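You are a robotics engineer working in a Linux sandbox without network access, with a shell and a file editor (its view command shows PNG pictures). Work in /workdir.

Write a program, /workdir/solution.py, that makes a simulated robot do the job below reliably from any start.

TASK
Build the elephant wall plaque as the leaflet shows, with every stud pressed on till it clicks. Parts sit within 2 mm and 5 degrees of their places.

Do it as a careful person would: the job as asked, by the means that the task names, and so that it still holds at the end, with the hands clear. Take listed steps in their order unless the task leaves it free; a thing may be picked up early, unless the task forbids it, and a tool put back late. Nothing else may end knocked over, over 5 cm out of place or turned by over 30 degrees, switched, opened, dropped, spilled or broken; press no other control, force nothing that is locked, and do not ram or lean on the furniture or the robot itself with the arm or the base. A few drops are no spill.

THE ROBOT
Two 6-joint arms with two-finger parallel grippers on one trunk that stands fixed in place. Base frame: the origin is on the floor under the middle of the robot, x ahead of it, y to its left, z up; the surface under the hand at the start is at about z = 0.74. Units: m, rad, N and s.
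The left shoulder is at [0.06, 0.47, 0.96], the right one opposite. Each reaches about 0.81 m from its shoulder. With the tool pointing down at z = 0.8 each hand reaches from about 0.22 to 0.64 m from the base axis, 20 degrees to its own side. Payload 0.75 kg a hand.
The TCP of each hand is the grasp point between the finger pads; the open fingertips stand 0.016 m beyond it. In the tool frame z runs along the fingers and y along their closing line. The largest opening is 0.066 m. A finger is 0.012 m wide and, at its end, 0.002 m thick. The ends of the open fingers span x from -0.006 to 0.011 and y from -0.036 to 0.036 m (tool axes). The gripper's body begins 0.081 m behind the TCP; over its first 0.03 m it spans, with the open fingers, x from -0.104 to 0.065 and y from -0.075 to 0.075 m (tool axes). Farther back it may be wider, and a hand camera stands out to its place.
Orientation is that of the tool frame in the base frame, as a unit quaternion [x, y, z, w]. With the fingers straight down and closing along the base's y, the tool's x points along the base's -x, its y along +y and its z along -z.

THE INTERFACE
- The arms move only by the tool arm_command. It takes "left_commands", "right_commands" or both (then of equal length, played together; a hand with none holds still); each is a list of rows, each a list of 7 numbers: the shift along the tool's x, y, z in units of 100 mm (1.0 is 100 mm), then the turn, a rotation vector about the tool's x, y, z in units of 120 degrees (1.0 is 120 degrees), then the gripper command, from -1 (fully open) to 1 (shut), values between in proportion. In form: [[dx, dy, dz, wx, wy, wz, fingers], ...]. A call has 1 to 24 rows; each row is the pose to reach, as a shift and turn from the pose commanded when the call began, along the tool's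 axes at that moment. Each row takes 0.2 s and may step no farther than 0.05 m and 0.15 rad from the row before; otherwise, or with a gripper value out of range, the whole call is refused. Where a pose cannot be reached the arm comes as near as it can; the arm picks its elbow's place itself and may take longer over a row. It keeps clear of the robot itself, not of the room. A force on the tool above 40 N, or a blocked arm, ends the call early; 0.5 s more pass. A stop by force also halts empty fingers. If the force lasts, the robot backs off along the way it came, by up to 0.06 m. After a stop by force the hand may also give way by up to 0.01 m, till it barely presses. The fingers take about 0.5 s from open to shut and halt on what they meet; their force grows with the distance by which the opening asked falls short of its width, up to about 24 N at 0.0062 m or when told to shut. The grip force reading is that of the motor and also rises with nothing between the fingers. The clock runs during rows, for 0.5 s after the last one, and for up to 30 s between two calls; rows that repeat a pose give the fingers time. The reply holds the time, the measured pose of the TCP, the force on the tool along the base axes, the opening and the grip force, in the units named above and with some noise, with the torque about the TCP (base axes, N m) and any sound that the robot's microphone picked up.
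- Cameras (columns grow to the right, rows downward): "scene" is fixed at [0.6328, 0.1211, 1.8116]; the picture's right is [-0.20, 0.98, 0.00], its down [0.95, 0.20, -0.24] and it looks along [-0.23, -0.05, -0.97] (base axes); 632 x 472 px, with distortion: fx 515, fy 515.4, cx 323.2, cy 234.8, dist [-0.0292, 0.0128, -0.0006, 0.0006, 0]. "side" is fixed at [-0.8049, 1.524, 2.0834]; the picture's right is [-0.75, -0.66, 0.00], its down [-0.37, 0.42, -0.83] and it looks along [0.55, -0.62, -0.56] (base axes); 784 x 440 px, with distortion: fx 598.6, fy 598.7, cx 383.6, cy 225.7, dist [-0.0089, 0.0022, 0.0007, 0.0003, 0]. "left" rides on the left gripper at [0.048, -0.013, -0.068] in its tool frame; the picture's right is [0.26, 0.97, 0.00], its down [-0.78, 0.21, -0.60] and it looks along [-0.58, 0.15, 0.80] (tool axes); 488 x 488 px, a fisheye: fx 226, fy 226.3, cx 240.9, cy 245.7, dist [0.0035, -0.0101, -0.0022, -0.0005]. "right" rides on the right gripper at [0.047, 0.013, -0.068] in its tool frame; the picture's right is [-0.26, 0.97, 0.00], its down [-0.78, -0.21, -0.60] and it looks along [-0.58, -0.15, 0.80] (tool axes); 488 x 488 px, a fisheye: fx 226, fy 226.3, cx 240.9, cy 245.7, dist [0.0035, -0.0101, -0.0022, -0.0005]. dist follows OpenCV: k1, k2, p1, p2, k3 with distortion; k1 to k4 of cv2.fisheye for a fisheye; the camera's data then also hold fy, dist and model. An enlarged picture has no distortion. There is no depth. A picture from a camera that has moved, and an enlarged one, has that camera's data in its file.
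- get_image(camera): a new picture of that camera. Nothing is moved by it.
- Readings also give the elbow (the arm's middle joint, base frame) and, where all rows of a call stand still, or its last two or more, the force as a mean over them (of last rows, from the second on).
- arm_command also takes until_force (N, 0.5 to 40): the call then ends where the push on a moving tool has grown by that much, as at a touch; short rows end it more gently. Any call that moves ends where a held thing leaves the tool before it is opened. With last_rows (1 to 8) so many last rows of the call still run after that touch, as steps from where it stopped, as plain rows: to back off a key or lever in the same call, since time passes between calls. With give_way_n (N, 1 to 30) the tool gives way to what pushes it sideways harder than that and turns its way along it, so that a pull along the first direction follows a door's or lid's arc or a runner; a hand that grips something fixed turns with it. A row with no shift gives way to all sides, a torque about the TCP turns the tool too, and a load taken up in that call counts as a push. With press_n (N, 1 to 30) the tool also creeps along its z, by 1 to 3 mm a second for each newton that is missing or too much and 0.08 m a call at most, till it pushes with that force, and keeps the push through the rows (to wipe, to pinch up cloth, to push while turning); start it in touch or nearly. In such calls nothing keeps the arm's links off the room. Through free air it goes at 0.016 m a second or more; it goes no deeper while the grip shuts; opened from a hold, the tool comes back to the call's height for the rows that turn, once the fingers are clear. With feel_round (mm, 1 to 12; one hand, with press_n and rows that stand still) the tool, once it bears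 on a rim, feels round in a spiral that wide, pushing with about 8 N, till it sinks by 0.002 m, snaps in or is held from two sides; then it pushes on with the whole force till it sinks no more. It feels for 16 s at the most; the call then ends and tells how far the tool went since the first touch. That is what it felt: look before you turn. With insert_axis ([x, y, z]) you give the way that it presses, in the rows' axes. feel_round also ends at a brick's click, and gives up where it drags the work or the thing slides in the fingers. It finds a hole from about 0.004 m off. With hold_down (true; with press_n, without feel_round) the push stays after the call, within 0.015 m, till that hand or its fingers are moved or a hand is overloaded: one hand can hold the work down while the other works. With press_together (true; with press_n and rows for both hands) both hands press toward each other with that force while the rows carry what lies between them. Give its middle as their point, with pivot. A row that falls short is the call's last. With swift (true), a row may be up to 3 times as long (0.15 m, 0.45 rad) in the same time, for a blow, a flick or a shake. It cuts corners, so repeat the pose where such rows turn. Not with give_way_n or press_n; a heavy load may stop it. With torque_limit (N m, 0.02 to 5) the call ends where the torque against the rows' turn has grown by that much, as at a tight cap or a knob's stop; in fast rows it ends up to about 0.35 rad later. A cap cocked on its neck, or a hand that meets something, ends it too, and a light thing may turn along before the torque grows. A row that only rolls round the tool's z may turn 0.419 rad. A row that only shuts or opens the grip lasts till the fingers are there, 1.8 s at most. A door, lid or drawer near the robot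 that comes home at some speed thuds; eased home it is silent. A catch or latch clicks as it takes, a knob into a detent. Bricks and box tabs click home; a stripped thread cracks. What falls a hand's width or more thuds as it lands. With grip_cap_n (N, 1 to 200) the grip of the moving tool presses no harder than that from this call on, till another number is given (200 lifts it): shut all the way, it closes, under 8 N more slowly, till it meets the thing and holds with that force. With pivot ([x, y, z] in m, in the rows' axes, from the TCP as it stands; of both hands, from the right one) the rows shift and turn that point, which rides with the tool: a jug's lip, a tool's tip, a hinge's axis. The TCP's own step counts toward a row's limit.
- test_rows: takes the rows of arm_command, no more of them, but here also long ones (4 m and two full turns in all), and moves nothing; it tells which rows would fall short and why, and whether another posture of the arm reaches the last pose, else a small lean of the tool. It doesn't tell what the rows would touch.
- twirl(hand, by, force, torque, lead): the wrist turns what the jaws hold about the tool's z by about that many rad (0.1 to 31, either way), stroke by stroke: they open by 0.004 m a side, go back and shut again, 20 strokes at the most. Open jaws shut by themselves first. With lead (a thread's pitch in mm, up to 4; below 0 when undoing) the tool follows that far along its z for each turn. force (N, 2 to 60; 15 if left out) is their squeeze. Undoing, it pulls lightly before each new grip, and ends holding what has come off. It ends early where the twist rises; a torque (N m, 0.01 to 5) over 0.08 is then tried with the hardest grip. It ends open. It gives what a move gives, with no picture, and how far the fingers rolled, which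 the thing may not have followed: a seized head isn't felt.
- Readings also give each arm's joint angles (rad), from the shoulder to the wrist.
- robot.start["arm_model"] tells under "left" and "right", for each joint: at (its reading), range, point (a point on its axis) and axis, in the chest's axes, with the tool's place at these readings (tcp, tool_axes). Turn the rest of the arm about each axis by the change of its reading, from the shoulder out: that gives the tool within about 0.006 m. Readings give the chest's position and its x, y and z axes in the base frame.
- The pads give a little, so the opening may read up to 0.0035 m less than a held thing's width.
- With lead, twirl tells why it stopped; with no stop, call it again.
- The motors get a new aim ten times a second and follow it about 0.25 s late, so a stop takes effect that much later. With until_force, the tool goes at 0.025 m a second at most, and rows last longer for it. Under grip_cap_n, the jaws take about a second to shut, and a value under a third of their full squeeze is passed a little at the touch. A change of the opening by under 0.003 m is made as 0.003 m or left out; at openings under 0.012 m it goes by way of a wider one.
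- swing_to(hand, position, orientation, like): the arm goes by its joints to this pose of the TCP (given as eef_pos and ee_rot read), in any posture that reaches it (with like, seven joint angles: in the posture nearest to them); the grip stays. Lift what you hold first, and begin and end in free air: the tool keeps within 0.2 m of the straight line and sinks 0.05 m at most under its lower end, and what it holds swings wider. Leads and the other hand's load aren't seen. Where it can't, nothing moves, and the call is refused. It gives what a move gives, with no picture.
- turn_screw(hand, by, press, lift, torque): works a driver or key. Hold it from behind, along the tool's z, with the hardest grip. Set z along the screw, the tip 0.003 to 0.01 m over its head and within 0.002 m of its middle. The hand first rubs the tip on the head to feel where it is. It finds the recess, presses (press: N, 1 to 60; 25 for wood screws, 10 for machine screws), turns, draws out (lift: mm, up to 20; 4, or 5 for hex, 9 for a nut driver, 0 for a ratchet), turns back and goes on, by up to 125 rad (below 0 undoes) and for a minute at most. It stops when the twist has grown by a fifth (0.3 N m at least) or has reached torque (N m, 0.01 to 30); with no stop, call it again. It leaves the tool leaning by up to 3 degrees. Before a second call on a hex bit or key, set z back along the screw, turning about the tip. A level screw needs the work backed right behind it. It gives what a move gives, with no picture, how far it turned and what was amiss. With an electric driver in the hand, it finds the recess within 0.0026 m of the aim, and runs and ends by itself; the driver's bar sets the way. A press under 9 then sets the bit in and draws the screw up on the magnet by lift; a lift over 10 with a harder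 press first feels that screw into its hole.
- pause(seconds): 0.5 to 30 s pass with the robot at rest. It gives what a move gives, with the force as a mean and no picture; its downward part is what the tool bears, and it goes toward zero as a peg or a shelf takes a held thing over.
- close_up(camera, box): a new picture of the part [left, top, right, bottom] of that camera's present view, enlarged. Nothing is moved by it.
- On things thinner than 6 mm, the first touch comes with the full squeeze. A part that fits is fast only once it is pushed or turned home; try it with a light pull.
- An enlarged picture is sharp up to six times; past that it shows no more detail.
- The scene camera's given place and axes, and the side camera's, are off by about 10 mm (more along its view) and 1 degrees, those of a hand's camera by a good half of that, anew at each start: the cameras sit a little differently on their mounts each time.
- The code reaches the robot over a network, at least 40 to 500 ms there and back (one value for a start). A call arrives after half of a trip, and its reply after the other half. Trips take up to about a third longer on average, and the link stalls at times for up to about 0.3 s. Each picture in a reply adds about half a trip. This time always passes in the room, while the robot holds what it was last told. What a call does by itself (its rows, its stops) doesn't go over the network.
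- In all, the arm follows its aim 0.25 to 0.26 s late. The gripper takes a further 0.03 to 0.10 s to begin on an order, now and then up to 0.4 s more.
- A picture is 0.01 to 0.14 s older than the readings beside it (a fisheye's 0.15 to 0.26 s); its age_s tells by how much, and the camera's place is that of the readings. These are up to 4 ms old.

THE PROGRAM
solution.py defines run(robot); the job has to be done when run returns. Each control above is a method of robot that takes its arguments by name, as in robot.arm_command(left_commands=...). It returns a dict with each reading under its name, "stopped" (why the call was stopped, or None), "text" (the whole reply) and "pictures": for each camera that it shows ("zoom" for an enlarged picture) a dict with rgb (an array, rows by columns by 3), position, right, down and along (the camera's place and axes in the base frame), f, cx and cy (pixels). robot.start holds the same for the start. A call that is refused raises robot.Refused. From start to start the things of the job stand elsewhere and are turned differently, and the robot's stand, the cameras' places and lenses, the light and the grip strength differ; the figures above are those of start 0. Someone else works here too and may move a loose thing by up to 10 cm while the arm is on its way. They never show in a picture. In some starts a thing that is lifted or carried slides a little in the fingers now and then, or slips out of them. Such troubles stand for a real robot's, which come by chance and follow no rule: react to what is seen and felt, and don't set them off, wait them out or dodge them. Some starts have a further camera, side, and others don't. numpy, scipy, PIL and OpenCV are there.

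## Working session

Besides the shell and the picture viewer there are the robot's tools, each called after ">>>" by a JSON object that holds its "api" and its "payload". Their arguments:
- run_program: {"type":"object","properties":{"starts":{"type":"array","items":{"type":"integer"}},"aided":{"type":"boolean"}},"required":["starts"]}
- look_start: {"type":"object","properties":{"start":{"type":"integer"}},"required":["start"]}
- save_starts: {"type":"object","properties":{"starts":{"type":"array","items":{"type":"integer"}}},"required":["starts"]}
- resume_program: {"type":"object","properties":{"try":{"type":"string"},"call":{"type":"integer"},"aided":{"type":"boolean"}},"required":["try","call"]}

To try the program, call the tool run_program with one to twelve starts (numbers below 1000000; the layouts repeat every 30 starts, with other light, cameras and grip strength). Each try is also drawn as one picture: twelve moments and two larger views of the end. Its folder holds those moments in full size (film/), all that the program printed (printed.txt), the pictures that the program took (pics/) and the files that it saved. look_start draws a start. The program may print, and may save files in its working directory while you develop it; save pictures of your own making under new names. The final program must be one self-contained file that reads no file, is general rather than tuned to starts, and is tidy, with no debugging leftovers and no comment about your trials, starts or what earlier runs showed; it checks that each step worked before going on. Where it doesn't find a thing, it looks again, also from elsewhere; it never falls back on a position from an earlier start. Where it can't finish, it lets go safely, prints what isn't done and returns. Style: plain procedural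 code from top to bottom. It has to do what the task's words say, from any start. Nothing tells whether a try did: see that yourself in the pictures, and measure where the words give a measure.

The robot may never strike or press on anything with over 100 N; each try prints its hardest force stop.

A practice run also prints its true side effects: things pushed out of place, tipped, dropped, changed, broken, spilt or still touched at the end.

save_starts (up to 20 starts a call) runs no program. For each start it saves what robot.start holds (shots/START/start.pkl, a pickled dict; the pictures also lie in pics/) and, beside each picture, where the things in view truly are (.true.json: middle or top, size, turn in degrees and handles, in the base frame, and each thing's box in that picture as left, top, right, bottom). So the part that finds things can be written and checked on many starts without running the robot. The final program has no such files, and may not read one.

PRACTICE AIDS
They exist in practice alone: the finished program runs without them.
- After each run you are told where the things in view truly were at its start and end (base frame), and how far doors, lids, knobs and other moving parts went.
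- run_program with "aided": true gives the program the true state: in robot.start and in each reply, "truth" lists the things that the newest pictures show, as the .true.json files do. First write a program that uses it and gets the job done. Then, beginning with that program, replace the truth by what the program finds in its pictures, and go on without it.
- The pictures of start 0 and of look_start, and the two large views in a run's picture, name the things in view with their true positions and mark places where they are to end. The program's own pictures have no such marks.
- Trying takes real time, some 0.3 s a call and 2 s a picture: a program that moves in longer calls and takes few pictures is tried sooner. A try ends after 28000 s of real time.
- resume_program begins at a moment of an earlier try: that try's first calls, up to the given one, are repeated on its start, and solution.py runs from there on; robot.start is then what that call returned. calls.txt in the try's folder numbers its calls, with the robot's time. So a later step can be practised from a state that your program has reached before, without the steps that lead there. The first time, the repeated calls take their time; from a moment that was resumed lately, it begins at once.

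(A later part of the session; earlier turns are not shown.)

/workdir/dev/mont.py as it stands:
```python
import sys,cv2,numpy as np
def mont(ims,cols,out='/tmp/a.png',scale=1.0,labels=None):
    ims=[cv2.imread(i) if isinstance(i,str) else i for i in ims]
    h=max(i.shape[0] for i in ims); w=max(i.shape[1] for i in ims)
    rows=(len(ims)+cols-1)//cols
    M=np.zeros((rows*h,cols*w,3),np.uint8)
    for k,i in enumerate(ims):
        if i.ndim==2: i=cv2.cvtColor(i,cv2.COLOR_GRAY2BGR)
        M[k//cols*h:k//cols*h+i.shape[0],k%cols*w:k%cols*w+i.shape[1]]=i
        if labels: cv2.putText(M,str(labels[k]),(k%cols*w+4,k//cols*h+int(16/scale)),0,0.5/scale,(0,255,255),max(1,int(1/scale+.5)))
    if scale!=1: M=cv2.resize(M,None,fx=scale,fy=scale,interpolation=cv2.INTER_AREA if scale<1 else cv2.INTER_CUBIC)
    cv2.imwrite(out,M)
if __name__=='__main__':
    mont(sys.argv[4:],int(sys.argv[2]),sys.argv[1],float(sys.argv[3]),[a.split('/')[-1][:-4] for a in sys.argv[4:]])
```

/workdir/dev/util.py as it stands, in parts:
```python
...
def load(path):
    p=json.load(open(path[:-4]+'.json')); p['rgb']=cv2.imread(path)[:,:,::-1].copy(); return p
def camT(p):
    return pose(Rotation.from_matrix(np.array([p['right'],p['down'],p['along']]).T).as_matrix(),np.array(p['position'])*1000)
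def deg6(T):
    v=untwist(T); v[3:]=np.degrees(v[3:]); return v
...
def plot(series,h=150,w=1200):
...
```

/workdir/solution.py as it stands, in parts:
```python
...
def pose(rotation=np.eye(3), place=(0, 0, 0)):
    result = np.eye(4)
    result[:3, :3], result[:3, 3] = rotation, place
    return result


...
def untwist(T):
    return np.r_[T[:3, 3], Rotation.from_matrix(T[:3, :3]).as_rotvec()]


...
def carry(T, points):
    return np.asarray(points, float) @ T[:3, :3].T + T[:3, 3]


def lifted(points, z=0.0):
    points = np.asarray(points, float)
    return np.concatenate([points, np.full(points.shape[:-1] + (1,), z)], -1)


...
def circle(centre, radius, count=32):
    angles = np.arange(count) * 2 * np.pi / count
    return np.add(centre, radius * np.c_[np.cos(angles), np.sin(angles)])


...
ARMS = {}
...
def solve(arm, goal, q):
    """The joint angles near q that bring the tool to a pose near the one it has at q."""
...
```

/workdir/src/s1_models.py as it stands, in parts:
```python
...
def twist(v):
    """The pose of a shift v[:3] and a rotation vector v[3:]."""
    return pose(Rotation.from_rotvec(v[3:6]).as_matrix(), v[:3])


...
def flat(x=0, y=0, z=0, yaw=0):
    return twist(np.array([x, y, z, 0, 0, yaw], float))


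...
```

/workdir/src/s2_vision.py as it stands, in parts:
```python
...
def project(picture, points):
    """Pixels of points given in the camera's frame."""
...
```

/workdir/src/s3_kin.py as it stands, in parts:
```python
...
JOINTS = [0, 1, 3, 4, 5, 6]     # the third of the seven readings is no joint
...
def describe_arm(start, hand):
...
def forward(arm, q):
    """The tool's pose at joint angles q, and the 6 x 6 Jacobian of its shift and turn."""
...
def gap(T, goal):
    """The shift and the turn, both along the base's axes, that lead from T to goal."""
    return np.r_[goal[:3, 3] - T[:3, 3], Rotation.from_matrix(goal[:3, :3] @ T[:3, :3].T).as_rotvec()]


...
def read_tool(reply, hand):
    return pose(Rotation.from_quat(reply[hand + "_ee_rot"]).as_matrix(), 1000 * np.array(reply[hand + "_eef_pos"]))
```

View /tmp/a.png

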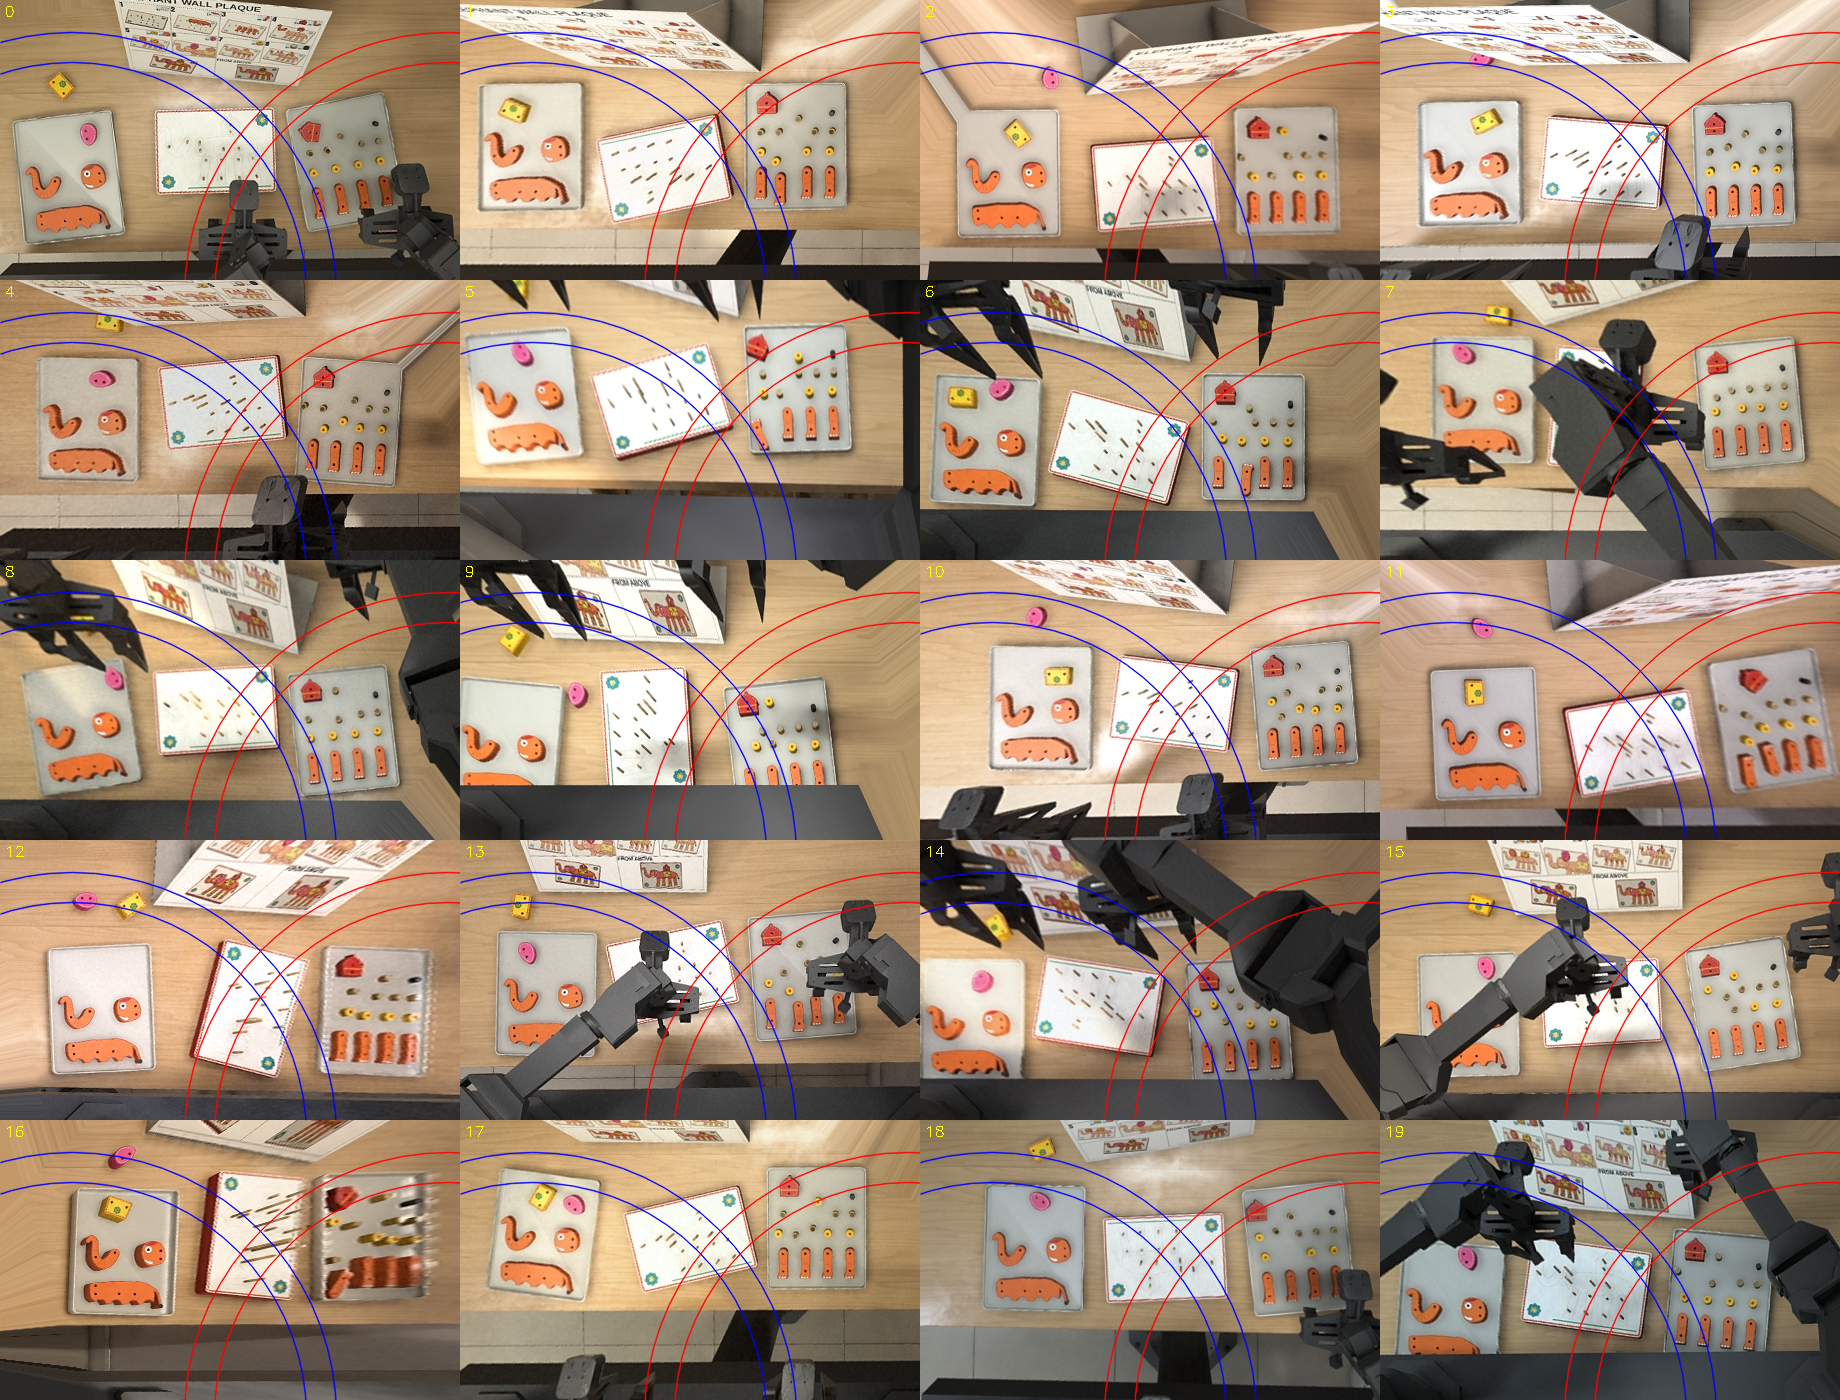

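```bash
cd /workdir/dev && cat > k2.py <<'EOF'
from util import *
TZ=pickle.load(open('TZ.pkl','rb')); L=pickle.load(open('../runs/004_start0/log.pkl','rb')); st=pickle.load(open('../shots/0/start.pkl','rb'))
a=describe_arm(st,'left'); print(a['points'],a['axes'],a['at'],a['tool'],a['range'])
obs=[];r=None
for name,k,rep,pics in L:
    if 'left_eef_pos' in rep: r=rep
    if name=='get_image' and len(obs)<13: obs.append((r,camT(pics['left'])))
def fuse(r):
    q=np.array(r['left_joint angles'])[JOINTS]; T=read_tool(r,'left'); F,J=forward(a,q)
    Wt=np.diag([1/.1]*3+[1/.0008]*3); A=np.vstack([Wt@J,np.eye(6)/.0007]); b=np.r_[Wt@gap(F,T),np.zeros(6)]
    return q+np.linalg.lstsq(A,b,rcond=None)[0]
Q=[fuse(r) for r,_ in obs]
for q,(r,C) in zip(Q,obs): print(q,deg6(inv(forward(a,q)[0])@C))
M=inv(forward(a,Q[0])[0])@obs[0][1]
def res(x,mode):
    out=[]
    for q,T in zip(Q,TZ):
        F,J=forward(a,q); lever=-J[2]/400
        dq=x[:6]+x[6:12]*lever*mode
        C=forward(a,q+dq)[0]@M@twist(x[12:18]); W=twist(np.r_[438+x[18],108+x[19],753+x[20],0,0,0])@twist(np.r_[0,0,0,x[22],x[23],0])@flat(yaw=np.radians(-89)+x[21])
        e=gap(C@T,W); e2=gap(C,W@inv(T)); out.append(np.r_[e2[:3],np.degrees(e[3:])])
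    return np.array(out)
for mode,base in ((0,1e-4),(1,1e-4),(1,.02)):
    sig=np.r_[[.04]*6,[.03]*6,[5]*3,[.012]*3,1,1,2,.01,base,base]
    r=least_squares(lambda x:np.r_[(res(x,mode)/np.r_[.3,.3,.3,.1,.1,.1]).ravel(),x/sig],np.zeros(24),x_scale=sig)
    print(mode,'off',np.degrees(r.x[:6]),'sag',np.degrees(r.x[6:12]),'cam',deg6(twist(r.x[12:18])),r.x[18:]); print(res(r.x,mode).std(0))
print(res(r.x,1))
EOF
python k2.py
```

```text
[[  60.1  470.   911.8]
 [  60.1  470.   959.8]
 [ 174.   311.3 1195.1]
 [ 290.6  148.8 1192.1]
 [ 348.9   67.6 1190.6]
 [ 347.3   69.6 1085.9]] [[ 0.     0.    -1.   ]
 [ 0.812  0.583  0.   ]
 [ 0.812  0.583  0.   ]
 [-0.583  0.812  0.015]
 [ 0.812  0.583 -0.001]
 [ 0.016 -0.02   1.   ]] [0.948 0.497 1.089 0.001 1.581 0.944] [[ -1.      0.003  -0.015 345.8  ]
 [  0.003   1.      0.02   71.5  ]
 [  0.015   0.02   -1.    991.   ]
 [  0.      0.      0.      1.   ]] [[-3.054  3.054]
 [-1.815  1.222]
 [ 0.035  3.107]
 [-3.054  3.054]
 [-1.833  2.199]
 [-3.054  3.054]]
[0.817 0.533 1.266 0.003 1.34  0.815] [ 47.743 -12.67  -67.376 -31.198 -24.044  72.425]
[0.702 0.834 0.67  0.236 1.9   0.747] [ 47.872 -12.969 -67.404 -31.206 -24.092  72.41 ]
[ 0.748  0.782  0.909 -0.006  1.632 -0.045] [ 47.333 -12.976 -67.588 -31.215 -24.004  72.516]
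[ 0.751  0.621  1.177 -0.002  1.336 -0.829] [ 47.291 -12.767 -67.455 -31.237 -23.951  72.538]
[ 0.861  0.616  1.132 -0.176  1.409 -1.466] [ 47.071 -12.396 -67.508 -31.188 -23.895  72.511]
[ 0.794  0.652  1.204  0.003  1.289 -2.173] [ 47.005 -12.443 -67.97  -31.129 -23.856  72.485]
[ 0.723  0.505  1.405  0.22   1.065 -0.934] [ 47.27  -12.717 -67.536 -31.234 -23.949  72.544]
[0.769 0.616 1.33  0.001 1.187 0.774] [ 47.585 -13.029 -67.517 -31.148 -24.057  72.37 ]
[0.803 0.629 1.169 0.001 1.344 1.591] [ 47.699 -12.587 -67.602 -31.062 -24.111  72.436]
[0.752 0.519 1.298 0.137 1.203 2.285] [ 47.698 -12.376 -67.476 -31.049 -24.021  72.466]
[0.726 0.599 1.478 0.001 1.065 2.302] [ 47.534 -12.416 -67.424 -31.016 -24.044  72.482]
[0.887 0.802 1.093 0.    1.251 1.407] [ 47.728 -12.578 -67.607 -31.143 -24.12   72.455]
[0.632 0.644 1.396 0.003 1.101 0.622] [ 47.779 -12.763 -67.866 -31.197 -24.048  72.465]
0 off [ 0.677 -0.205  0.336 -0.663 -2.419 -0.8  ] sag [ 0. -0. -0.  0.  0. -0.] cam [-6.427  1.449 -0.295  0.383 -0.249  0.035] [ 3.682 -3.086  0.149 -0.016 -0.     0.   ]
[0.251 0.327 0.354 0.036 0.073 0.066]
1 off [ 0.678 -0.997  0.737 -0.66  -2.373 -0.785] sag [-0.     0.489 -0.391  0.37   0.125  0.002] cam [-6.428  1.343 -0.158  0.385 -0.25   0.032] [ 3.297 -2.724  0.851 -0.016 -0.     0.   ]
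[0.257 0.343 0.325 0.047 0.074 0.069]
1 off [ 0.424  0.033  0.864 -0.22  -2.294 -0.908] sag [ 0.     0.104 -0.666  0.53   0.477  0.001] cam [-6.354  1.892 -1.081  0.398 -0.251  0.044] [ 1.779 -1.384 -2.762 -0.012  0.001  0.012]
[0.308 0.233 0.181 0.024 0.067 0.053]
[[ 0.748 -0.015 -0.222  0.015  0.176  0.074]
 [-0.528  0.318 -0.098 -0.028 -0.139  0.057]
 [-0.053 -0.153  0.179  0.029  0.003 -0.062]
 [-0.001  0.063  0.069 -0.005  0.009 -0.023]
 [ 0.149 -0.387  0.318 -0.009 -0.001 -0.095]
 [-0.225  0.162 -0.148 -0.024  0.001  0.023]
 [-0.084  0.319 -0.    -0.058  0.008  0.064]
 [ 0.175 -0.308 -0.102 -0.011  0.069  0.039]
 [ 0.261 -0.281 -0.128 -0.017  0.004 -0.009]
 [-0.01   0.054  0.105  0.02   0.018  0.047]
 [ 0.022  0.172 -0.086 -0.009 -0.03  -0.055]
 [-0.416 -0.105 -0.185 -0.021 -0.05  -0.044]
 [-0.198  0.286  0.359  0.031 -0.014 -0.021]]
```

```bash
cd /workdir
cat > dev/xlib.py <<'EOF'
import pickle
np.set_printoptions(precision=2, suppress=True, linewidth=170)
X={}; LOG=[]
DOWN=np.diag([-1.,1,-1])
def rz(a): return Rotation.from_euler('z',a).as_matrix()
def call(name,**k):
    r=getattr(X['robot'],name)(**k)
    if 'left_eef_pos' in r: note(r)
    LOG.append({'name':name,'args':k,'reply':{a:b for a,b in r.items() if a not in('pictures','truth')},'pics':r.get('pictures'),'tag':X.get('tag'),
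        **{h:{k:np.copy(a[k]) for k in ('q','c')} for h,a in ARMS.items()}})
    return r
def note(r):
    for h,a in ARMS.items():
        q=np.array(r[h+'_joint angles'])[JOINTS]; F,J=forward(a,q)
        Wt=np.diag([1/.1]*3+[1/.0008]*3); A=np.vstack([Wt@J,np.eye(6)/.0007]); b=np.r_[Wt@gap(F,read_tool(r,h)),np.zeros(6)]
        a['q']=q+np.linalg.lstsq(A,b,rcond=None)[0]; a['T']=forward(a,a['q'])[0]
def begin(robot):
    X['robot']=robot
    for h in ('left','right'): ARMS[h]=describe_arm(robot.start,h); ARMS[h]['grip']=-1
    note(robot.start)
    for a in ARMS.values(): a['c']=a['q']
def seed(a,T):
    w=T[:3,3]-200*T[:3,2]-a['points'][1]; az=np.arctan2(w[1],w[0]); d=min(norm(w),600); h=np.arccos(d/606)
    up=np.arctan2(w[2],np.hypot(w[0],w[1])); q1=np.pi/2-up-h-.197; q2=2*h+.197
    roll=(np.arctan2(-T[0,1],T[1,1])-az+np.pi)%(2*np.pi)-np.pi
    return np.array([-az,q1,q2,0,np.pi-q1-q2,roll])
def ik(a,T): return solve(a,T,seed(a,T))
def rows(a,qs,**k):
    for i in range(0,len(qs),24):
        base=inv(forward(a,a['c'])[0]); R=[]
        for q in qs[i:i+24]:
            v=untwist(base@forward(a,q)[0]); R.append([float(x) for x in np.r_[v[:3]/100,v[3:]/np.radians(120),a['grip']]])
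        a['c']=qs[i:i+24][-1]; r=call('arm_command',**{a['hand']+'_commands':R},**k)
        if r['stopped']: print('STOP',r['stopped'])
    return r
def swing(a,T):
    q=ik(a,T); a['c']=q
    return call('swing_to',hand=a['hand'],position=list(T[:3,3]/1000),orientation=list(Rotation.from_matrix(T[:3,:3]).as_quat()),like=list(np.insert(q,2,0)))
def line(a,T,hold=0):
    q1=ik(a,T); q0=a['c']; T0=forward(a,q0)[0]; n=int(max(np.abs(q1-q0).max()/.09,norm(T[:3,3]-T0[:3,3])/30))+1; qs=[]
    for i in range(1,n+1):
        q=q0+(q1-q0)*i/n; G=forward(a,q)[0]; G[:3,3]=T0[:3,3]+(T[:3,3]-T0[:3,3])*i/n; qs.append(solve(a,G,q))
    return rows(a,qs+[qs[-1]]*hold)
def P(a,p,yaw=0,tilt=0):
    p=np.array(p,float); az=np.arctan2(*(p-a['points'][1])[1::-1])
    return pose(rz(az)@Rotation.from_euler('y',-np.radians(tilt)).as_matrix()@rz(np.radians(yaw))@DOWN,p)
def camT(p): return pose(Rotation.from_matrix(np.array([p['right'],p['down'],p['along']]).T).as_matrix(),np.array(p['position'])*1000)
def zoom(a,pts,C=None,pad=8):
    f=X['robot'].start['pictures'][a['hand']]
    C=a['T']@inv(read_tool(X['robot'].start,a['hand']))@camT(f) if C is None else C
    uv=project(f,carry(inv(C),pts)); lo=np.clip(uv.min(0)-pad,20,440); hi=np.clip(uv.max(0)+pad,48,468)
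    return call('close_up',camera=a['hand'],box=[int(x) for x in np.r_[lo,hi]])
def end():
    pickle.dump({'log':LOG,'start':X['robot'].start},open('log.pkl','wb'))
EOF
cat > dev/e4.py <<'EOF'
def run(robot):
    begin(robot); th=robot.start['truth']; th=th['things'] if isinstance(th,dict) else th
    pl=[t for t in th if 'plaque' in t['name']][0]; W=flat(*(np.array(pl['centre'][:2])*1000),753,np.radians(pl['yaw'])); X['W']=W
    for h,s in (('left',1),('right',-1)): swing(ARMS[h],P(ARMS[h],[300,s*400,950]))
    try:
      for h,s in (('left',1),('right',-1)):
        a=ARMS[h]; S=a['points'][1]
        def at(r,az,z): return S*[1,1,0]+[r*np.cos(np.radians(az)),r*np.sin(np.radians(az)),z]
        az0=np.degrees(np.arctan2(*(W[:3,3]-S)[1::-1]))
        for r,daz,z,yaw,tilt in ((300,s*30,900,-s*80,20),(420,s*35,850,-s*90,20),(520,s*25,850,-s*90,10),(400,0,950,0,25),(480,0,860,0,10),(540,0,850,60,0),(560,0,850,130,0),(570,-s*5,860,-60,0),(560,0,900,-130,10),(600,-s*8,860,0,25),(610,-s*8,860,-160,20),(520,-s*18,860,s*80,5)):
            X['tag']=('go',h); line(a,P(a,at(r,az0+daz,z),yaw,tilt)); c=a['c']
            X['tag']=('hi',h); rows(a,[c+.025,c+.04,c+.04])
            X['tag']=('lo',h); rows(a,[c+.015,c-.01,c-.01])
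            X['tag']=('cal',h); call('get_image',camera=h)
        X['tag']=('go',h); line(a,P(a,at(560,az0,850),0,5))
        for g in (-1,-.5,0,.5,1):
            a['grip']=g; X['tag']=('grip',h); rows(a,[a['c']]*3)
            X['tag']=('finger',h); w=33*(1-g)/2
            for sg in (1,-1): zoom(a,carry(a['T'],[[-12,sg*w-12,22],[12,sg*w+12,22],[12,sg*w-12,-5],[-12,sg*w+12,-5]]))
        a['grip']=-1; X['tag']=('go',h); line(a,P(a,[330,s*300,880]))
        things=[t for t in th if s*(t['centre'][1]-pl['centre'][1])>.1]; seen=set()
        spots=[]
        for t in things:
            if t['name'] not in seen: seen.add(t['name']); spots.append((t['name'],np.array(t['centre'])*1000,max(t['size'])*500))
        for name,p,rad in spots:
            for up,yaw,tilt in ((75,0,5),(50,70,0)):
                X['tag']=('go',h)
                if norm(p[:2]-S[:2])>570: yaw,tilt=0,25
                line(a,P(a,p+[0,0,up],yaw,tilt)); X['tag']=('part',h,name,p)
                call('get_image',camera=h); zoom(a,p+lifted(circle((0,0),max(rad+10,60 if 'stud' in name else 0))))
        X['tag']=('go',h); line(a,P(a,[300,s*400,950]))
    finally: end()
EOF
cat > dev/mk.sh <<'EOF'
#!/bin/sh
# mk.sh exp.py : experiment on top of s0..s3
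cd /workdir; cat src/s0*.py src/s1*.py src/s2*.py src/s3*.py dev/xlib.py dev/$1 > solution.py; python -m py_compile solution.py
EOF
chmod +x dev/mk.sh; dev/mk.sh e4.py
```

```text
(no output)
```

>>> {"api": "run_program", "payload": {"starts": [0,13,17], "aided": true}}

```text
start 0: the program crashed; ended at 337 s after 181 calls; force stops 2, the hardest at 40 N; side effects: none; picture: runs/007_start0/film.png
truly, at the start (base frame, m): elephant plaque middle [0.438, 0.108, 0.765], turned -89.0 degrees; elephant body middle [0.272, 0.463, 0.75], turned -84.0 degrees; elephant trunk middle [0.366, 0.534, 0.75], turned -84.0 degrees; red howdah middle [0.482, -0.125, 0.75], turned -9.0 degrees; elephant head middle [0.378, 0.411, 0.75], turned -84.0 degrees; saddle cloth middle [0.604, 0.491, 0.745], turned -138.0 degrees; elephant ear middle [0.482, 0.421, 0.75], turned -84.0 degrees; elephant leg middle [0.305, -0.146, 0.75], turned -81.0 degrees; elephant leg middle [0.315, -0.201, 0.75], turned -81.0 degrees; elephant leg middle [0.324, -0.256, 0.75], turned -81.0 degrees; elephant leg middle [0.333, -0.311, 0.75], turned -81.0 degrees; mirror stud middle [0.427, -0.127, 0.75], turned -81.0 degrees; mirror stud middle [0.435, -0.17, 0.75], turned -81.0 degrees; mirror stud middle [0.469, -0.204, 0.75], turned -9.0 degrees; mirror stud middle [0.449, -0.257, 0.75], turned -81.0 degrees; mirror stud middle [0.456, -0.298, 0.75], turned -81.0 degrees
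truly, at the end (base frame, m): elephant plaque middle [0.438, 0.108, 0.765], turned -89.0 degrees; elephant body middle [0.272, 0.463, 0.75], turned -84.0 degrees; elephant trunk middle [0.366, 0.534, 0.75], turned -84.0 degrees; red howdah middle [0.482, -0.125, 0.75], turned -9.0 degrees; elephant head middle [0.378, 0.411, 0.75], turned -84.0 degrees; saddle cloth middle [0.604, 0.491, 0.745], turned -138.0 degrees; elephant ear middle [0.482, 0.421, 0.75], turned -84.0 degrees; elephant leg middle [0.305, -0.146, 0.75], turned -81.0 degrees; elephant leg middle [0.315, -0.201, 0.75], turned -81.0 degrees; elephant leg middle [0.324, -0.256, 0.75], turned -81.0 degrees; elephant leg middle [0.333, -0.311, 0.75], turned -81.0 degrees; mirror stud middle [0.427, -0.127, 0.75], turned -81.0 degrees; mirror stud middle [0.435, -0.17, 0.75], turned -81.0 degrees; mirror stud middle [0.469, -0.204, 0.75], turned -9.0 degrees; mirror stud middle [0.449, -0.257, 0.75], turned -81.0 degrees; mirror stud middle [0.456, -0.298, 0.75], turned -81.0 degrees
STOP stopped in row 14 (right hand): the force on the tool passed its limit at 40 N (the readings are from after the stop); the commanded pose is now the measured one
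STOP stopped in row 3 (right hand): the force on the tool passed its limit at 40 N (the readings are from after the stop); the commanded pose is now the measured one
STOP stopped in row 4 (right hand): the arm was blocked (upper arm on something outside); the commanded pose is now the measured one
Traceback (most recent call last):
  File "solution.py", line 464, in run
    call('get_image',camera=h); zoom(a,p+lifted(circle((0,0),max(rad+10,60 if 'stud' in name else 0))))
                                ~~~~^^^^^^^^^^^^^^^^^^^^^^^^^^^^^^^^^^^^^^^^^^^^^^^^^^^^^^^^^^^^^^^^^^^
  File "solution.py", line 432, in zoom
    return call('close_up',camera=a['hand'],box=[int(x) for x in np.r_[lo,hi]])
  File "solution.py", line 387, in call
    r=getattr(X['robot'],name)(**k)
Refused: the op, or a key or number that it needs

start 13: the program crashed; ended at 275 s after 181 calls; force stops 2, the hardest at 40 N; side effects: none; picture: runs/007_start13/film.png
truly, at the start (base frame, m): elephant plaque middle [0.461, 0.124, 0.765], turned -78.0 degrees; elephant body middle [0.31, 0.444, 0.75], turned -92.0 degrees; elephant trunk middle [0.412, 0.503, 0.75], turned -92.0 degrees; red howdah middle [0.555, -0.122, 0.75], turned -86.0 degrees; elephant head middle [0.408, 0.379, 0.75], turned -92.0 degrees; saddle cloth middle [0.636, 0.5, 0.745], turned -10.0 degrees; elephant ear middle [0.517, 0.484, 0.75], turned -72.0 degrees; elephant leg middle [0.359, -0.118, 0.75], turned -86.0 degrees; elephant leg middle [0.351, -0.186, 0.75], turned -88.0 degrees; elephant leg middle [0.366, -0.23, 0.75], turned -86.0 degrees; elephant leg middle [0.37, -0.286, 0.75], turned -86.0 degrees; mirror stud middle [0.46, -0.153, 0.75], turned -149.0 degrees; mirror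 stud middle [0.483, -0.211, 0.75], turned -125.0 degrees; mirror stud middle [0.531, -0.193, 0.75], turned 127.0 degrees; mirror stud middle [0.491, -0.243, 0.75], turned -86.0 degrees; mirror stud middle [0.494, -0.285, 0.75], turned -86.0 degrees
truly, at the end (base frame, m): elephant plaque middle [0.461, 0.124, 0.765], turned -78.0 degrees; elephant body middle [0.31, 0.444, 0.75], turned -92.0 degrees; elephant trunk middle [0.412, 0.503, 0.75], turned -92.0 degrees; red howdah middle [0.555, -0.122, 0.75], turned -86.0 degrees; elephant head middle [0.408, 0.379, 0.75], turned -92.0 degrees; saddle cloth middle [0.636, 0.5, 0.745], turned -10.0 degrees; elephant ear middle [0.517, 0.484, 0.75], turned -72.0 degrees; elephant leg middle [0.359, -0.118, 0.75], turned -86.0 degrees; elephant leg middle [0.351, -0.186, 0.75], turned -88.0 degrees; elephant leg middle [0.366, -0.23, 0.75], turned -86.0 degrees; elephant leg middle [0.37, -0.286, 0.75], turned -86.0 degrees; mirror stud middle [0.46, -0.153, 0.75], turned -149.0 degrees; mirror stud middle [0.483, -0.211, 0.75], turned -125.0 degrees; mirror stud middle [0.531, -0.193, 0.75], turned 127.0 degrees; mirror stud middle [0.491, -0.243, 0.75], turned -86.0 degrees; mirror stud middle [0.494, -0.285, 0.75], turned -86.0 degrees
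STOP stopped in row 14 (right hand): the force on the tool passed its limit at 40 N (the readings are from after the stop); the commanded pose is now the measured one
STOP stopped in row 3 (right hand): the force on the tool passed its limit at 40 N (the readings are from after the stop); the commanded pose is now the measured one
STOP stopped in row 4 (right hand): the arm was blocked (upper arm on something outside); the commanded pose is now the measured one
Traceback (most recent call last):
  File "solution.py", line 464, in run
    call('get_image',camera=h); zoom(a,p+lifted(circle((0,0),max(rad+10,60 if 'stud' in name else 0))))
                                ~~~~^^^^^^^^^^^^^^^^^^^^^^^^^^^^^^^^^^^^^^^^^^^^^^^^^^^^^^^^^^^^^^^^^^^
  File "solution.py", line 432, in zoom
    return call('close_up',camera=a['hand'],box=[int(x) for x in np.r_[lo,hi]])
  File "solution.py", line 387, in call
    r=getattr(X['robot'],name)(**k)
Refused: the op, or a key or number that it needs

start 17: the program crashed; ended at 262 s after 181 calls; force stops 0; side effects: none; picture: runs/007_start17/film.png
truly, at the start (base frame, m): elephant plaque middle [0.473, 0.067, 0.765], turned -77.0 degrees; elephant body middle [0.381, 0.451, 0.75], turned -98.0 degrees; elephant trunk middle [0.489, 0.499, 0.75], turned -98.0 degrees; red howdah middle [0.608, -0.182, 0.75], turned -90.0 degrees; elephant head middle [0.472, 0.376, 0.75], turned -98.0 degrees; saddle cloth middle [0.582, 0.435, 0.75], turned -31.0 degrees; elephant ear middle [0.562, 0.355, 0.75], turned -48.0 degrees; elephant leg middle [0.413, -0.164, 0.75], turned -90.0 degrees; elephant leg middle [0.413, -0.22, 0.75], turned -90.0 degrees; elephant leg middle [0.413, -0.276, 0.75], turned -90.0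 degrees; elephant leg middle [0.413, -0.332, 0.75], turned -90.0 degrees; mirror stud middle [0.536, -0.166, 0.75], turned -90.0 degrees; mirror stud middle [0.483, -0.197, 0.75], turned -142.0 degrees; mirror stud middle [0.5, -0.241, 0.75], turned -180.0 degrees; mirror stud middle [0.536, -0.298, 0.75], turned -90.0 degrees; mirror stud middle [0.536, -0.34, 0.75], turned -90.0 degrees
truly, at the end (base frame, m): elephant plaque middle [0.473, 0.067, 0.765], turned -77.0 degrees; elephant body middle [0.381, 0.451, 0.75], turned -98.0 degrees; elephant trunk middle [0.489, 0.499, 0.75], turned -98.0 degrees; red howdah middle [0.608, -0.182, 0.75], turned -90.0 degrees; elephant head middle [0.472, 0.376, 0.75], turned -98.0 degrees; saddle cloth middle [0.582, 0.435, 0.75], turned -31.0 degrees; elephant ear middle [0.562, 0.355, 0.75], turned -48.0 degrees; elephant leg middle [0.413, -0.164, 0.75], turned -90.0 degrees; elephant leg middle [0.413, -0.22, 0.75], turned -90.0 degrees; elephant leg middle [0.413, -0.276, 0.75], turned -90.0 degrees; elephant leg middle [0.413, -0.332, 0.75], turned -90.0 degrees; mirror stud middle [0.536, -0.166, 0.75], turned -90.0 degrees; mirror stud middle [0.483, -0.197, 0.75], turned -142.0 degrees; mirror stud middle [0.5, -0.241, 0.75], turned -180.0 degrees; mirror stud middle [0.536, -0.298, 0.75], turned -90.0 degrees; mirror stud middle [0.536, -0.34, 0.75], turned -90.0 degrees
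Traceback (most recent call last):
  File "solution.py", line 464, in run
    call('get_image',camera=h); zoom(a,p+lifted(circle((0,0),max(rad+10,60 if 'stud' in name else 0))))
                                ~~~~^^^^^^^^^^^^^^^^^^^^^^^^^^^^^^^^^^^^^^^^^^^^^^^^^^^^^^^^^^^^^^^^^^^
  File "solution.py", line 432, in zoom
    return call('close_up',camera=a['hand'],box=[int(x) for x in np.r_[lo,hi]])
  File "solution.py", line 387, in call
    r=getattr(X['robot'],name)(**k)
Refused: the op, or a key or number that it needs
```

```bash
ls -la /workdir/runs/*/log.pkl
```

```text
-rw-r--r-- 1 agent agent   267534 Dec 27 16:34 /workdir/runs/004_start0/log.pkl
-rw-r--r-- 1 agent agent 50201000 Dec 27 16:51 /workdir/runs/007_start0/log.pkl
-rw-r--r-- 1 agent agent 50198998 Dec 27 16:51 /workdir/runs/007_start13/log.pkl
-rw-r--r-- 1 agent agent 50192924 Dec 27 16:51 /workdir/runs/007_start17/log.pkl
```

```bash
cd /workdir/dev && cat >> util.py <<'EOF'
def loadlog(d):
    D=pickle.load(open(f'/workdir/runs/{d}/log.pkl','rb'))
    for h in ('left','right'): ARMS[h]=describe_arm(D['start'],h)
    return D['log'],D['start']
EOF
cat > l1.py <<'EOF'
from util import *
for d in ('007_start0','007_start13'):
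    L,st=loadlog(d)
    for i,e in enumerate(L):
        if e['reply'].get('stopped'):
            r=e['reply']; print(i,e['tag'],r['right_eef_pos'],r['right_ft_force'],r['right_elbow'],e['right']['q'],e['right']['c'],forward(ARMS['right'],e['right']['c'])[0][:3,3],r['left_eef_pos'])
print(L[-1]['tag'],L[-1]['args'])
EOF
python l1.py
```

```text
132 ('go', 'right') [0.1106, -0.3507, 1.003] [3.4, -0.1, 1.2] [-0.1281, -0.603, 1.1608] [ 0.616 -1.052  2.537  0.352  1.437  2.112] [ 0.992  0.86   0.915 -0.001  1.367  4.014] [366.547  -1.288 850.   ] [0.2976, 0.4001, 0.9462]
133 ('hi', 'right') [0.1194, -0.3739, 0.9567] [2.4, -1.6, -3.6] [-0.1301, -0.604, 1.1591] [ 0.616 -1.058  2.665  0.229  1.353  2.197] [1.032 0.9   0.955 0.039 1.407 4.054] [328.553  -5.832 817.534] [0.2977, 0.4001, 0.9462]
178 ('go', 'right') [-0.01, -0.2757, 1.2972] [5.4, -1.2, -0.5] [-0.038, -0.5969, 1.22] [ 0.916 -0.749  1.71   1.08   1.735  2.979] [ 0.685  0.759  1.196  0.     1.1   -0.001] [ 482. -125.  825.] [0.2977, 0.3999, 0.9464]
132 ('go', 'right') [0.1108, -0.3476, 1.004] [3.3, -2.9, -1.6] [-0.127, -0.605, 1.1612] [ 0.623 -1.049  2.537  0.361  1.426  2.078] [ 0.977  0.86   0.916 -0.001  1.366  4.014] [373.404  -5.712 850.   ] [0.2973, 0.4015, 0.9457]
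133 ('hi', 'right') [0.1218, -0.3697, 0.9588] [5.5, -2.8, -4.5] [-0.1279, -0.606, 1.1591] [ 0.627 -1.056  2.662  0.234  1.331  2.172] [1.017 0.9   0.956 0.039 1.406 4.054] [335.345  -9.696 817.534] [0.2973, 0.4015, 0.9457]
178 ('go', 'right') [-0.0059, -0.278, 1.2622] [4.6, -1.6, -0.6] [-0.0322, -0.6, 1.221] [ 0.955 -0.743  1.781  1.     1.772  3.007] [ 0.613  0.762  1.257 -0.     0.687 -0.001] [ 555. -122.  825.] [0.2973, 0.4014, 0.9459]
('part', 'right', 'red howdah', array([ 555., -122.,  750.])) {'camera': 'right'}
```

View /workdir/runs/007_start13/film.png

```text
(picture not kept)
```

```bash
cd /workdir/dev && cat > l2.py <<'EOF'
from util import *
for s in (0,13,5,14):
    st=pickle.load(open(f'../shots/{s}/start.pkl','rb'))
    for h in ('left','right'):
        a=describe_arm(st,h); T,J=forward(a,np.zeros(6)); print(s,h,a['points'][1],T[:3].round(2).ravel(),J[3:].T.round(1).ravel())
print(a['range'])
for d in ('007_start0','007_start13','007_start17'):
    L,st=loadlog(d); a=ARMS['left']
    for i,e in enumerate(L):
        if e['tag']==('hi','left'):
            f=L[i+1]; hi=e['left']['c']-e['left']['q']; lo=f['left']['c']-f['left']['q']; T,J=forward(a,e['left']['q'])
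            tau=[np.diag([.001]*3+[1]*3).dot(forward(a,x['left']['q'])[1]).T@np.r_[x['reply']['left_ft_force'],x['reply']['left_ft_torque']] for x in (e,f)]
            print((-J[2,[1,2,4]]).round().astype(int),'b',((hi+lo)*500).round(1),'w',((hi-lo)*500).round(1),'K',((tau[1]-tau[0])/(hi-lo)).round(),'t0',((tau[0]+tau[1])/2).round(1)[1:3])
    print()
EOF
python l2.py
```

```text
0 left [ 60.1 470.  959.8] [   1.      0.     -0.    119.67   -0.      1.     -0.    470.07    0.      0.      1.   1759.43] [ 0.  0. -1. -0.  1.  0. -0.  1.  0. -0.  0. -1. -0.  1.  0. -0.  0. -1.]
0 right [  60.1 -470.   959.8] [   1.     -0.     -0.    119.66    0.      1.      0.   -469.97    0.     -0.      1.   1759.61] [ 0.  0.  1. -0.  1.  0. -0.  1. -0.  0.  0.  1.  0.  1. -0.  0.  0.  1.]
13 left [ 60.  470.2 960. ] [   1.      0.     -0.    119.48   -0.      1.      0.    470.27    0.     -0.      1.   1759.82] [ 0.  0. -1. -0.  1.  0. -0.  1. -0.  0.  0. -1. -0.  1. -0.  0. -0. -1.]
13 right [  60.  -469.8  960. ] [   1.     -0.     -0.    119.44    0.      1.     -0.   -469.82    0.      0.      1.   1759.69] [ 0.  0.  1.  0.  1.  0.  0.  1. -0. -0. -0.  1. -0.  1. -0. -0. -0.  1.]
5 left [ 59.812 469.924 960.   ] [   1.      0.     -0.    119.35   -0.      1.      0.    470.02    0.     -0.      1.   1759.77] [ 0.  0. -1. -0.  1.  0. -0.  1.  0. -0. -0. -1. -0.  1. -0. -0. -0. -1.]
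5 right [  60.188 -470.076  960.   ] [   1.     -0.     -0.    119.76    0.      1.      0.   -470.03    0.     -0.      1.   1759.74] [ 0.  0.  1. -0.  1.  0. -0.  1.  0.  0.  0.  1. -0.  1. -0.  0.  0.  1.]
14 left [ 59.9 470.  960.2] [   1.      0.     -0.    119.42   -0.      1.     -0.    469.99    0.      0.      1.   1759.98] [ 0.  0. -1. -0.  1.  0. -0.  1. -0.  0.  0. -1. -0.  1.  0.  0.  0. -1.]
14 right [  59.9 -470.   960.2] [   1.     -0.     -0.    119.32    0.      1.      0.   -469.97    0.     -0.      1.   1759.89] [ 0.  0.  1. -0.  1.  0. -0.  1.  0. -0. -0.  1. -0.  1.  0. -0.  0.  1.]
[[-3.054  3.054]
 [-1.815  1.222]
 [ 0.035  3.107]
 [-3.054  3.054]
 [-1.833  2.199]
 [-3.054  3.054]]
[274 271  45] b [ 6.1 -8.  -7.2 -3.1 -5.9 10.7] w [ 2.7  7.7  5.9  7.2  5.7 -1.2] K [  68.  154.  278.   38.  107. -128.] t0 [0.3 0.1]
[392 251  44] b [ -0.2 -16.9  -3.4   5.7  -4.9  -2.1] w [ 2.7  8.7 11.4  2.3 -1.6 -0.1] K [  40.  188.  115.   48. -279. -539.] t0 [0.3 0.1]
[492 267   9] b [  1.3 -18.3 -13.9   0.2   4.5  -3.5] w [-0.5 12.7  9.9  3.3 -2.2 -0.6] K [-691.  131.   70.   70.   13. -178.] t0 [ 0.5 -0.1]
[378 318  60] b [  2.9 -13.   -9.2   1.9  -2.6   3.4] w [ 5.2  6.6 10.7  0.2 -1.3  3.5] K [  43.  206.  116. 1133. -293.   31.] t0 [ 0.4 -0.1]
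[454 258   9] b [  1.  -18.4  -3.5  -2.9  -6.3   0.5] w [ 5.  10.3 10.3  2.6  1.1  2. ] K [ 35. 130.  90.  34. 188.   7.] t0 [ 0.2 -0. ]
[514 254 -26] b [ -0.3 -25.4   2.3   2.9  -8.4  -2. ] w [ 3.6 15.5  1.1  3.2  5.   7.6] K [ -16.  122. 1032.   32.   39.   13.] t0 [0.5 0.2]
[535 261 -26] b [ -0.  -32.8   2.9  -2.8  -3.9  -0.2] w [ 2.  18.4 -2.5  3.5  6.4  2. ] K [-110.  109. -506.    6.   39.   51.] t0 [ 0.1 -0.2]
[544 266 -27] b [  1.7 -11.6 -30.8   0.2   9.2   0.5] w [ 3.1  9.9 13.   1.2 -2.9  7.1] K [  -1.  198.  111.   90. -147.   15.] t0 [0.1 0.1]
[537 296   9] b [ -0.4 -17.7 -19.8   1.2   5.2  -0.9] w [ 2.5  8.7 17.9 -2.2 -3.7  6.1] K [126. 236.  49. -98.  38.  16.] t0 [ 0.1 -0.5]
[574 326  59] b [  3.1 -29.8  -3.8  -4.9  -1.6   5. ] w [ 2.8 13.2  4.4  2.9  5.   5.4] K [ 79. 171. 355.  66. 101.  22.] t0 [0.6 0.5]
[586 323  43] b [  0.9 -26.5  -2.6  -0.2  -6.4   2.8] w [ 2.4 12.9 10.  -0.2  2.   4.9] K [  68.  149.   98. -812.   71.   17.] t0 [ 0.4 -0.3]
[493 259  -8] b [  1.4 -24.5  -7.    1.9   0.5  -3.3] w [ 2.2 11.9  6.   1.6  4.   3. ] K [ 96. 130. 101. 105. -28.  27.] t0 [ 0.  -0.4]

[274 271  45] b [-0.7 -8.6 -9.3 -2.5 -1.1  2.5] w [ 7.1  6.4  6.3 -0.3  5.1  7.2] K [  16.  193.  236. -619.   94.   16.] t0 [ 0.2 -0.2]
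[390 250  45] b [  0.6 -16.1  -9.6   1.2   1.9   2.6] w [ 6.  12.8  5.8 -1.9  1.4  9.2] K [  17.  134.  216. -120.  221.   20.] t0 [ 0.2 -0.1]
[492 267  10] b [  0.7 -20.1 -12.5   4.1   1.9   0.2] w [ 1.8 13.4  6.2  3.2  4.9  2.8] K [ 33. 163. 222.  47.  55.  43.] t0 [0.5 0.2]
[377 318  60] b [  0.8 -12.8 -10.5  -2.6  -1.6   2.4] w [ 2.9  9.5  4.9  6.1  3.1 -1.3] K [183. 130. 184.  51.  55. -97.] t0 [0.5 0.3]
[453 257  10] b [ -0.5 -19.9  -7.4   3.8  -1.2  -2.9] w [ 4.1 13.2  5.4 -0.1  6.6  9.5] K [   77.   148.   251. -4141.    45.    15.] t0 [0.7 0.2]
[514 254 -25] b [  2.7 -19.8 -15.1  -2.6   6.    3.8] w [ 1.6 15.6  6.1  3.5  2.8  6. ] K [117. 115. 206.  56. 108.  21.] t0 [ 0.2 -0.1]
[535 261 -26] b [  1.  -26.5  -3.9   1.1  -1.9  -2. ] w [ 2.3 16.8  1.1  2.1  5.7  4. ] K [ 29. 104. 697.  70. -25.  28.] t0 [0.5 0.5]
[546 267 -26] b [  0.5 -27.2  -2.9   0.1  -5.3   0.1] w [ 0.4 16.4  2.5  4.2  5.2  2.2] K [295. 113. 427.  40.  22.  48.] t0 [0.6 0.2]
[536 294   7] b [ -0.  -24.   -7.7   3.7  -5.8  -1. ] w [ 3.6 12.4 10.5 -0.8 -2.8  7.2] K [  91.  135.   50. -332.   81.   17.] t0 [0.9 0.8]
[574 327  59] b [  1.2 -23.3 -12.5  -0.7   1.    1.9] w [ 1.6 11.8 13.5  5.2 -3.2  3.9] K [ 54. 189.  95.  29. -99.  32.] t0 [0.5 0.1]
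[584 323  44] b [ -0.  -22.3 -10.7  -0.6   1.1  -1. ] w [ 1.9 15.6  5.   2.2  2.3  7.5] K [-35. 146. 295.  59. 171.  18.] t0 [0.5 0.2]
[494 261  -7] b [ -0.4 -20.8  -8.2   1.9   2.7  -3.2] w [ 3.5 13.7  5.   2.5  4.7  3.9] K [ 28.  97.  59.  63. -54.  28.] t0 [-0.2 -0.9]

[273 270  46] b [  1.5  -5.2 -18.4   0.    5.5   1.7] w [8.2 4.3 9.1 4.  6.2 7.7] K [ 16. 299. 177.  66.  80.  22.] t0 [0.3 0.3]
[390 251  45] b [ -0.1 -12.6  -7.4   2.8  -5.3  -3.8] w [-0.5 10.4  5.   7.6  7.  -4.3] K [-319.  161.  252.    9.   55.  -12.] t0 [ 0.4 -0.1]
[492 267   9] b [ -3.2 -22.2   1.1   4.6 -12.   -5.6] w [ 4.4 16.7 -0.9 -0.1  8.5  6.8] K [  -33.   124. -1380. -1717.    29.    20.] t0 [0.4 0.2]
[377 320  62] b [ -3.8  -8.7 -12.3   1.6  -2.4  -4.6] w [ 2.7 11.8  3.   1.9  9.3  3.3] K [130. 127. 493. 164.  52.  45.] t0 [0.6 0.4]
[454 258  10] b [ -1.2 -18.9  -4.7   5.6  -5.1  -5. ] w [ 4.6  9.1 12.6  3.3  2.1  3.8] K [ 50. 190.  85.  76.  98.  39.] t0 [0.4 0.2]
[514 255 -25] b [  3.2 -21.6  -6.5   1.1   0.3  -0.2] w [ 0.6 15.8  2.3  0.4  4.8  4.3] K [ 564.   73.  -81.  443. -137.   23.] t0 [-0.1 -1.1]
[535 262 -25] b [  0.9 -23.9  -9.4   1.5   1.1  -0.6] w [ 3.4 18.2  5.   0.9  4.6  7.8] K [ 22. 124. 315. 172.  86.  17.] t0 [ 0.4 -0. ]
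[545 267 -25] b [ -1.1 -17.9 -11.7   0.6   0.1  -1.2] w [  1.4  22.8 -10.3   1.5  12.5   5.6] K [-217.  100. -158.   27.   37.   23.] t0 [0.6 0.5]
[537 296   9] b [  1.4 -21.5  -9.1   3.3  -1.1   1.6] w [ 0.8 15.8  3.8 -0.5  4.9  4.5] K [  99.  104.  180. -191.  -19.   16.] t0 [ 0.3 -0.5]
[574 326  60] b [ -3.7 -24.8 -13.6   3.4   3.6  -4.9] w [ 2.7 11.   9.2  1.6  4.5  1.8] K [159. 201. 155. 139.  83.  68.] t0 [0.3 0.1]
[583 322  43] b [ -0.7 -22.4 -17.    4.9   3.1  -2.1] w [ 3.3 17.9  6.5 -1.9  0.2 10.3] K [ -66.  131.  245.  -63. 2063.   14.] t0 [0.4 0.2]
[493 260  -8] b [ -1.4 -18.3 -13.3  -2.    0.4  -0.7] w [ 2.9 12.8  8.6  1.8  1.1  4.9] K [-107.  161.  161.   -7.  194.   22.] t0 [0.7 0.4]
```

```bash
cd /workdir/dev && cat > l3.py <<'EOF'
from util import *
st=pickle.load(open('../shots/0/start.pkl','rb')); a=describe_arm(st,'left')
O=pickle.load(open('../runs/006_start0/out.pkl','rb'))
ims=[]
for name in ('mid','far'):
    D=O[name]; c,q,F=D[:,:6],D[:,6:12],D[:,12:18]
    tau=np.array([(np.diag([.001]*3+[1]*3)@forward(a,x)[1]).T@f for x,f in zip(q,F)])
    ims.append(np.vstack(plot([[(c[:,k]-c[0,k])*1000,(q[:,k]-c[0,k])*1000,(q[:,k]-c[0,k])*1000-tau[:,k]/K*1000] for k,K in enumerate((40,140,165,50,70,20))],h=170,w=800)))
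cv2.imwrite('/tmp/a.png',np.hstack(ims))
EOF
python l3.py
```

```text
(no output)
```

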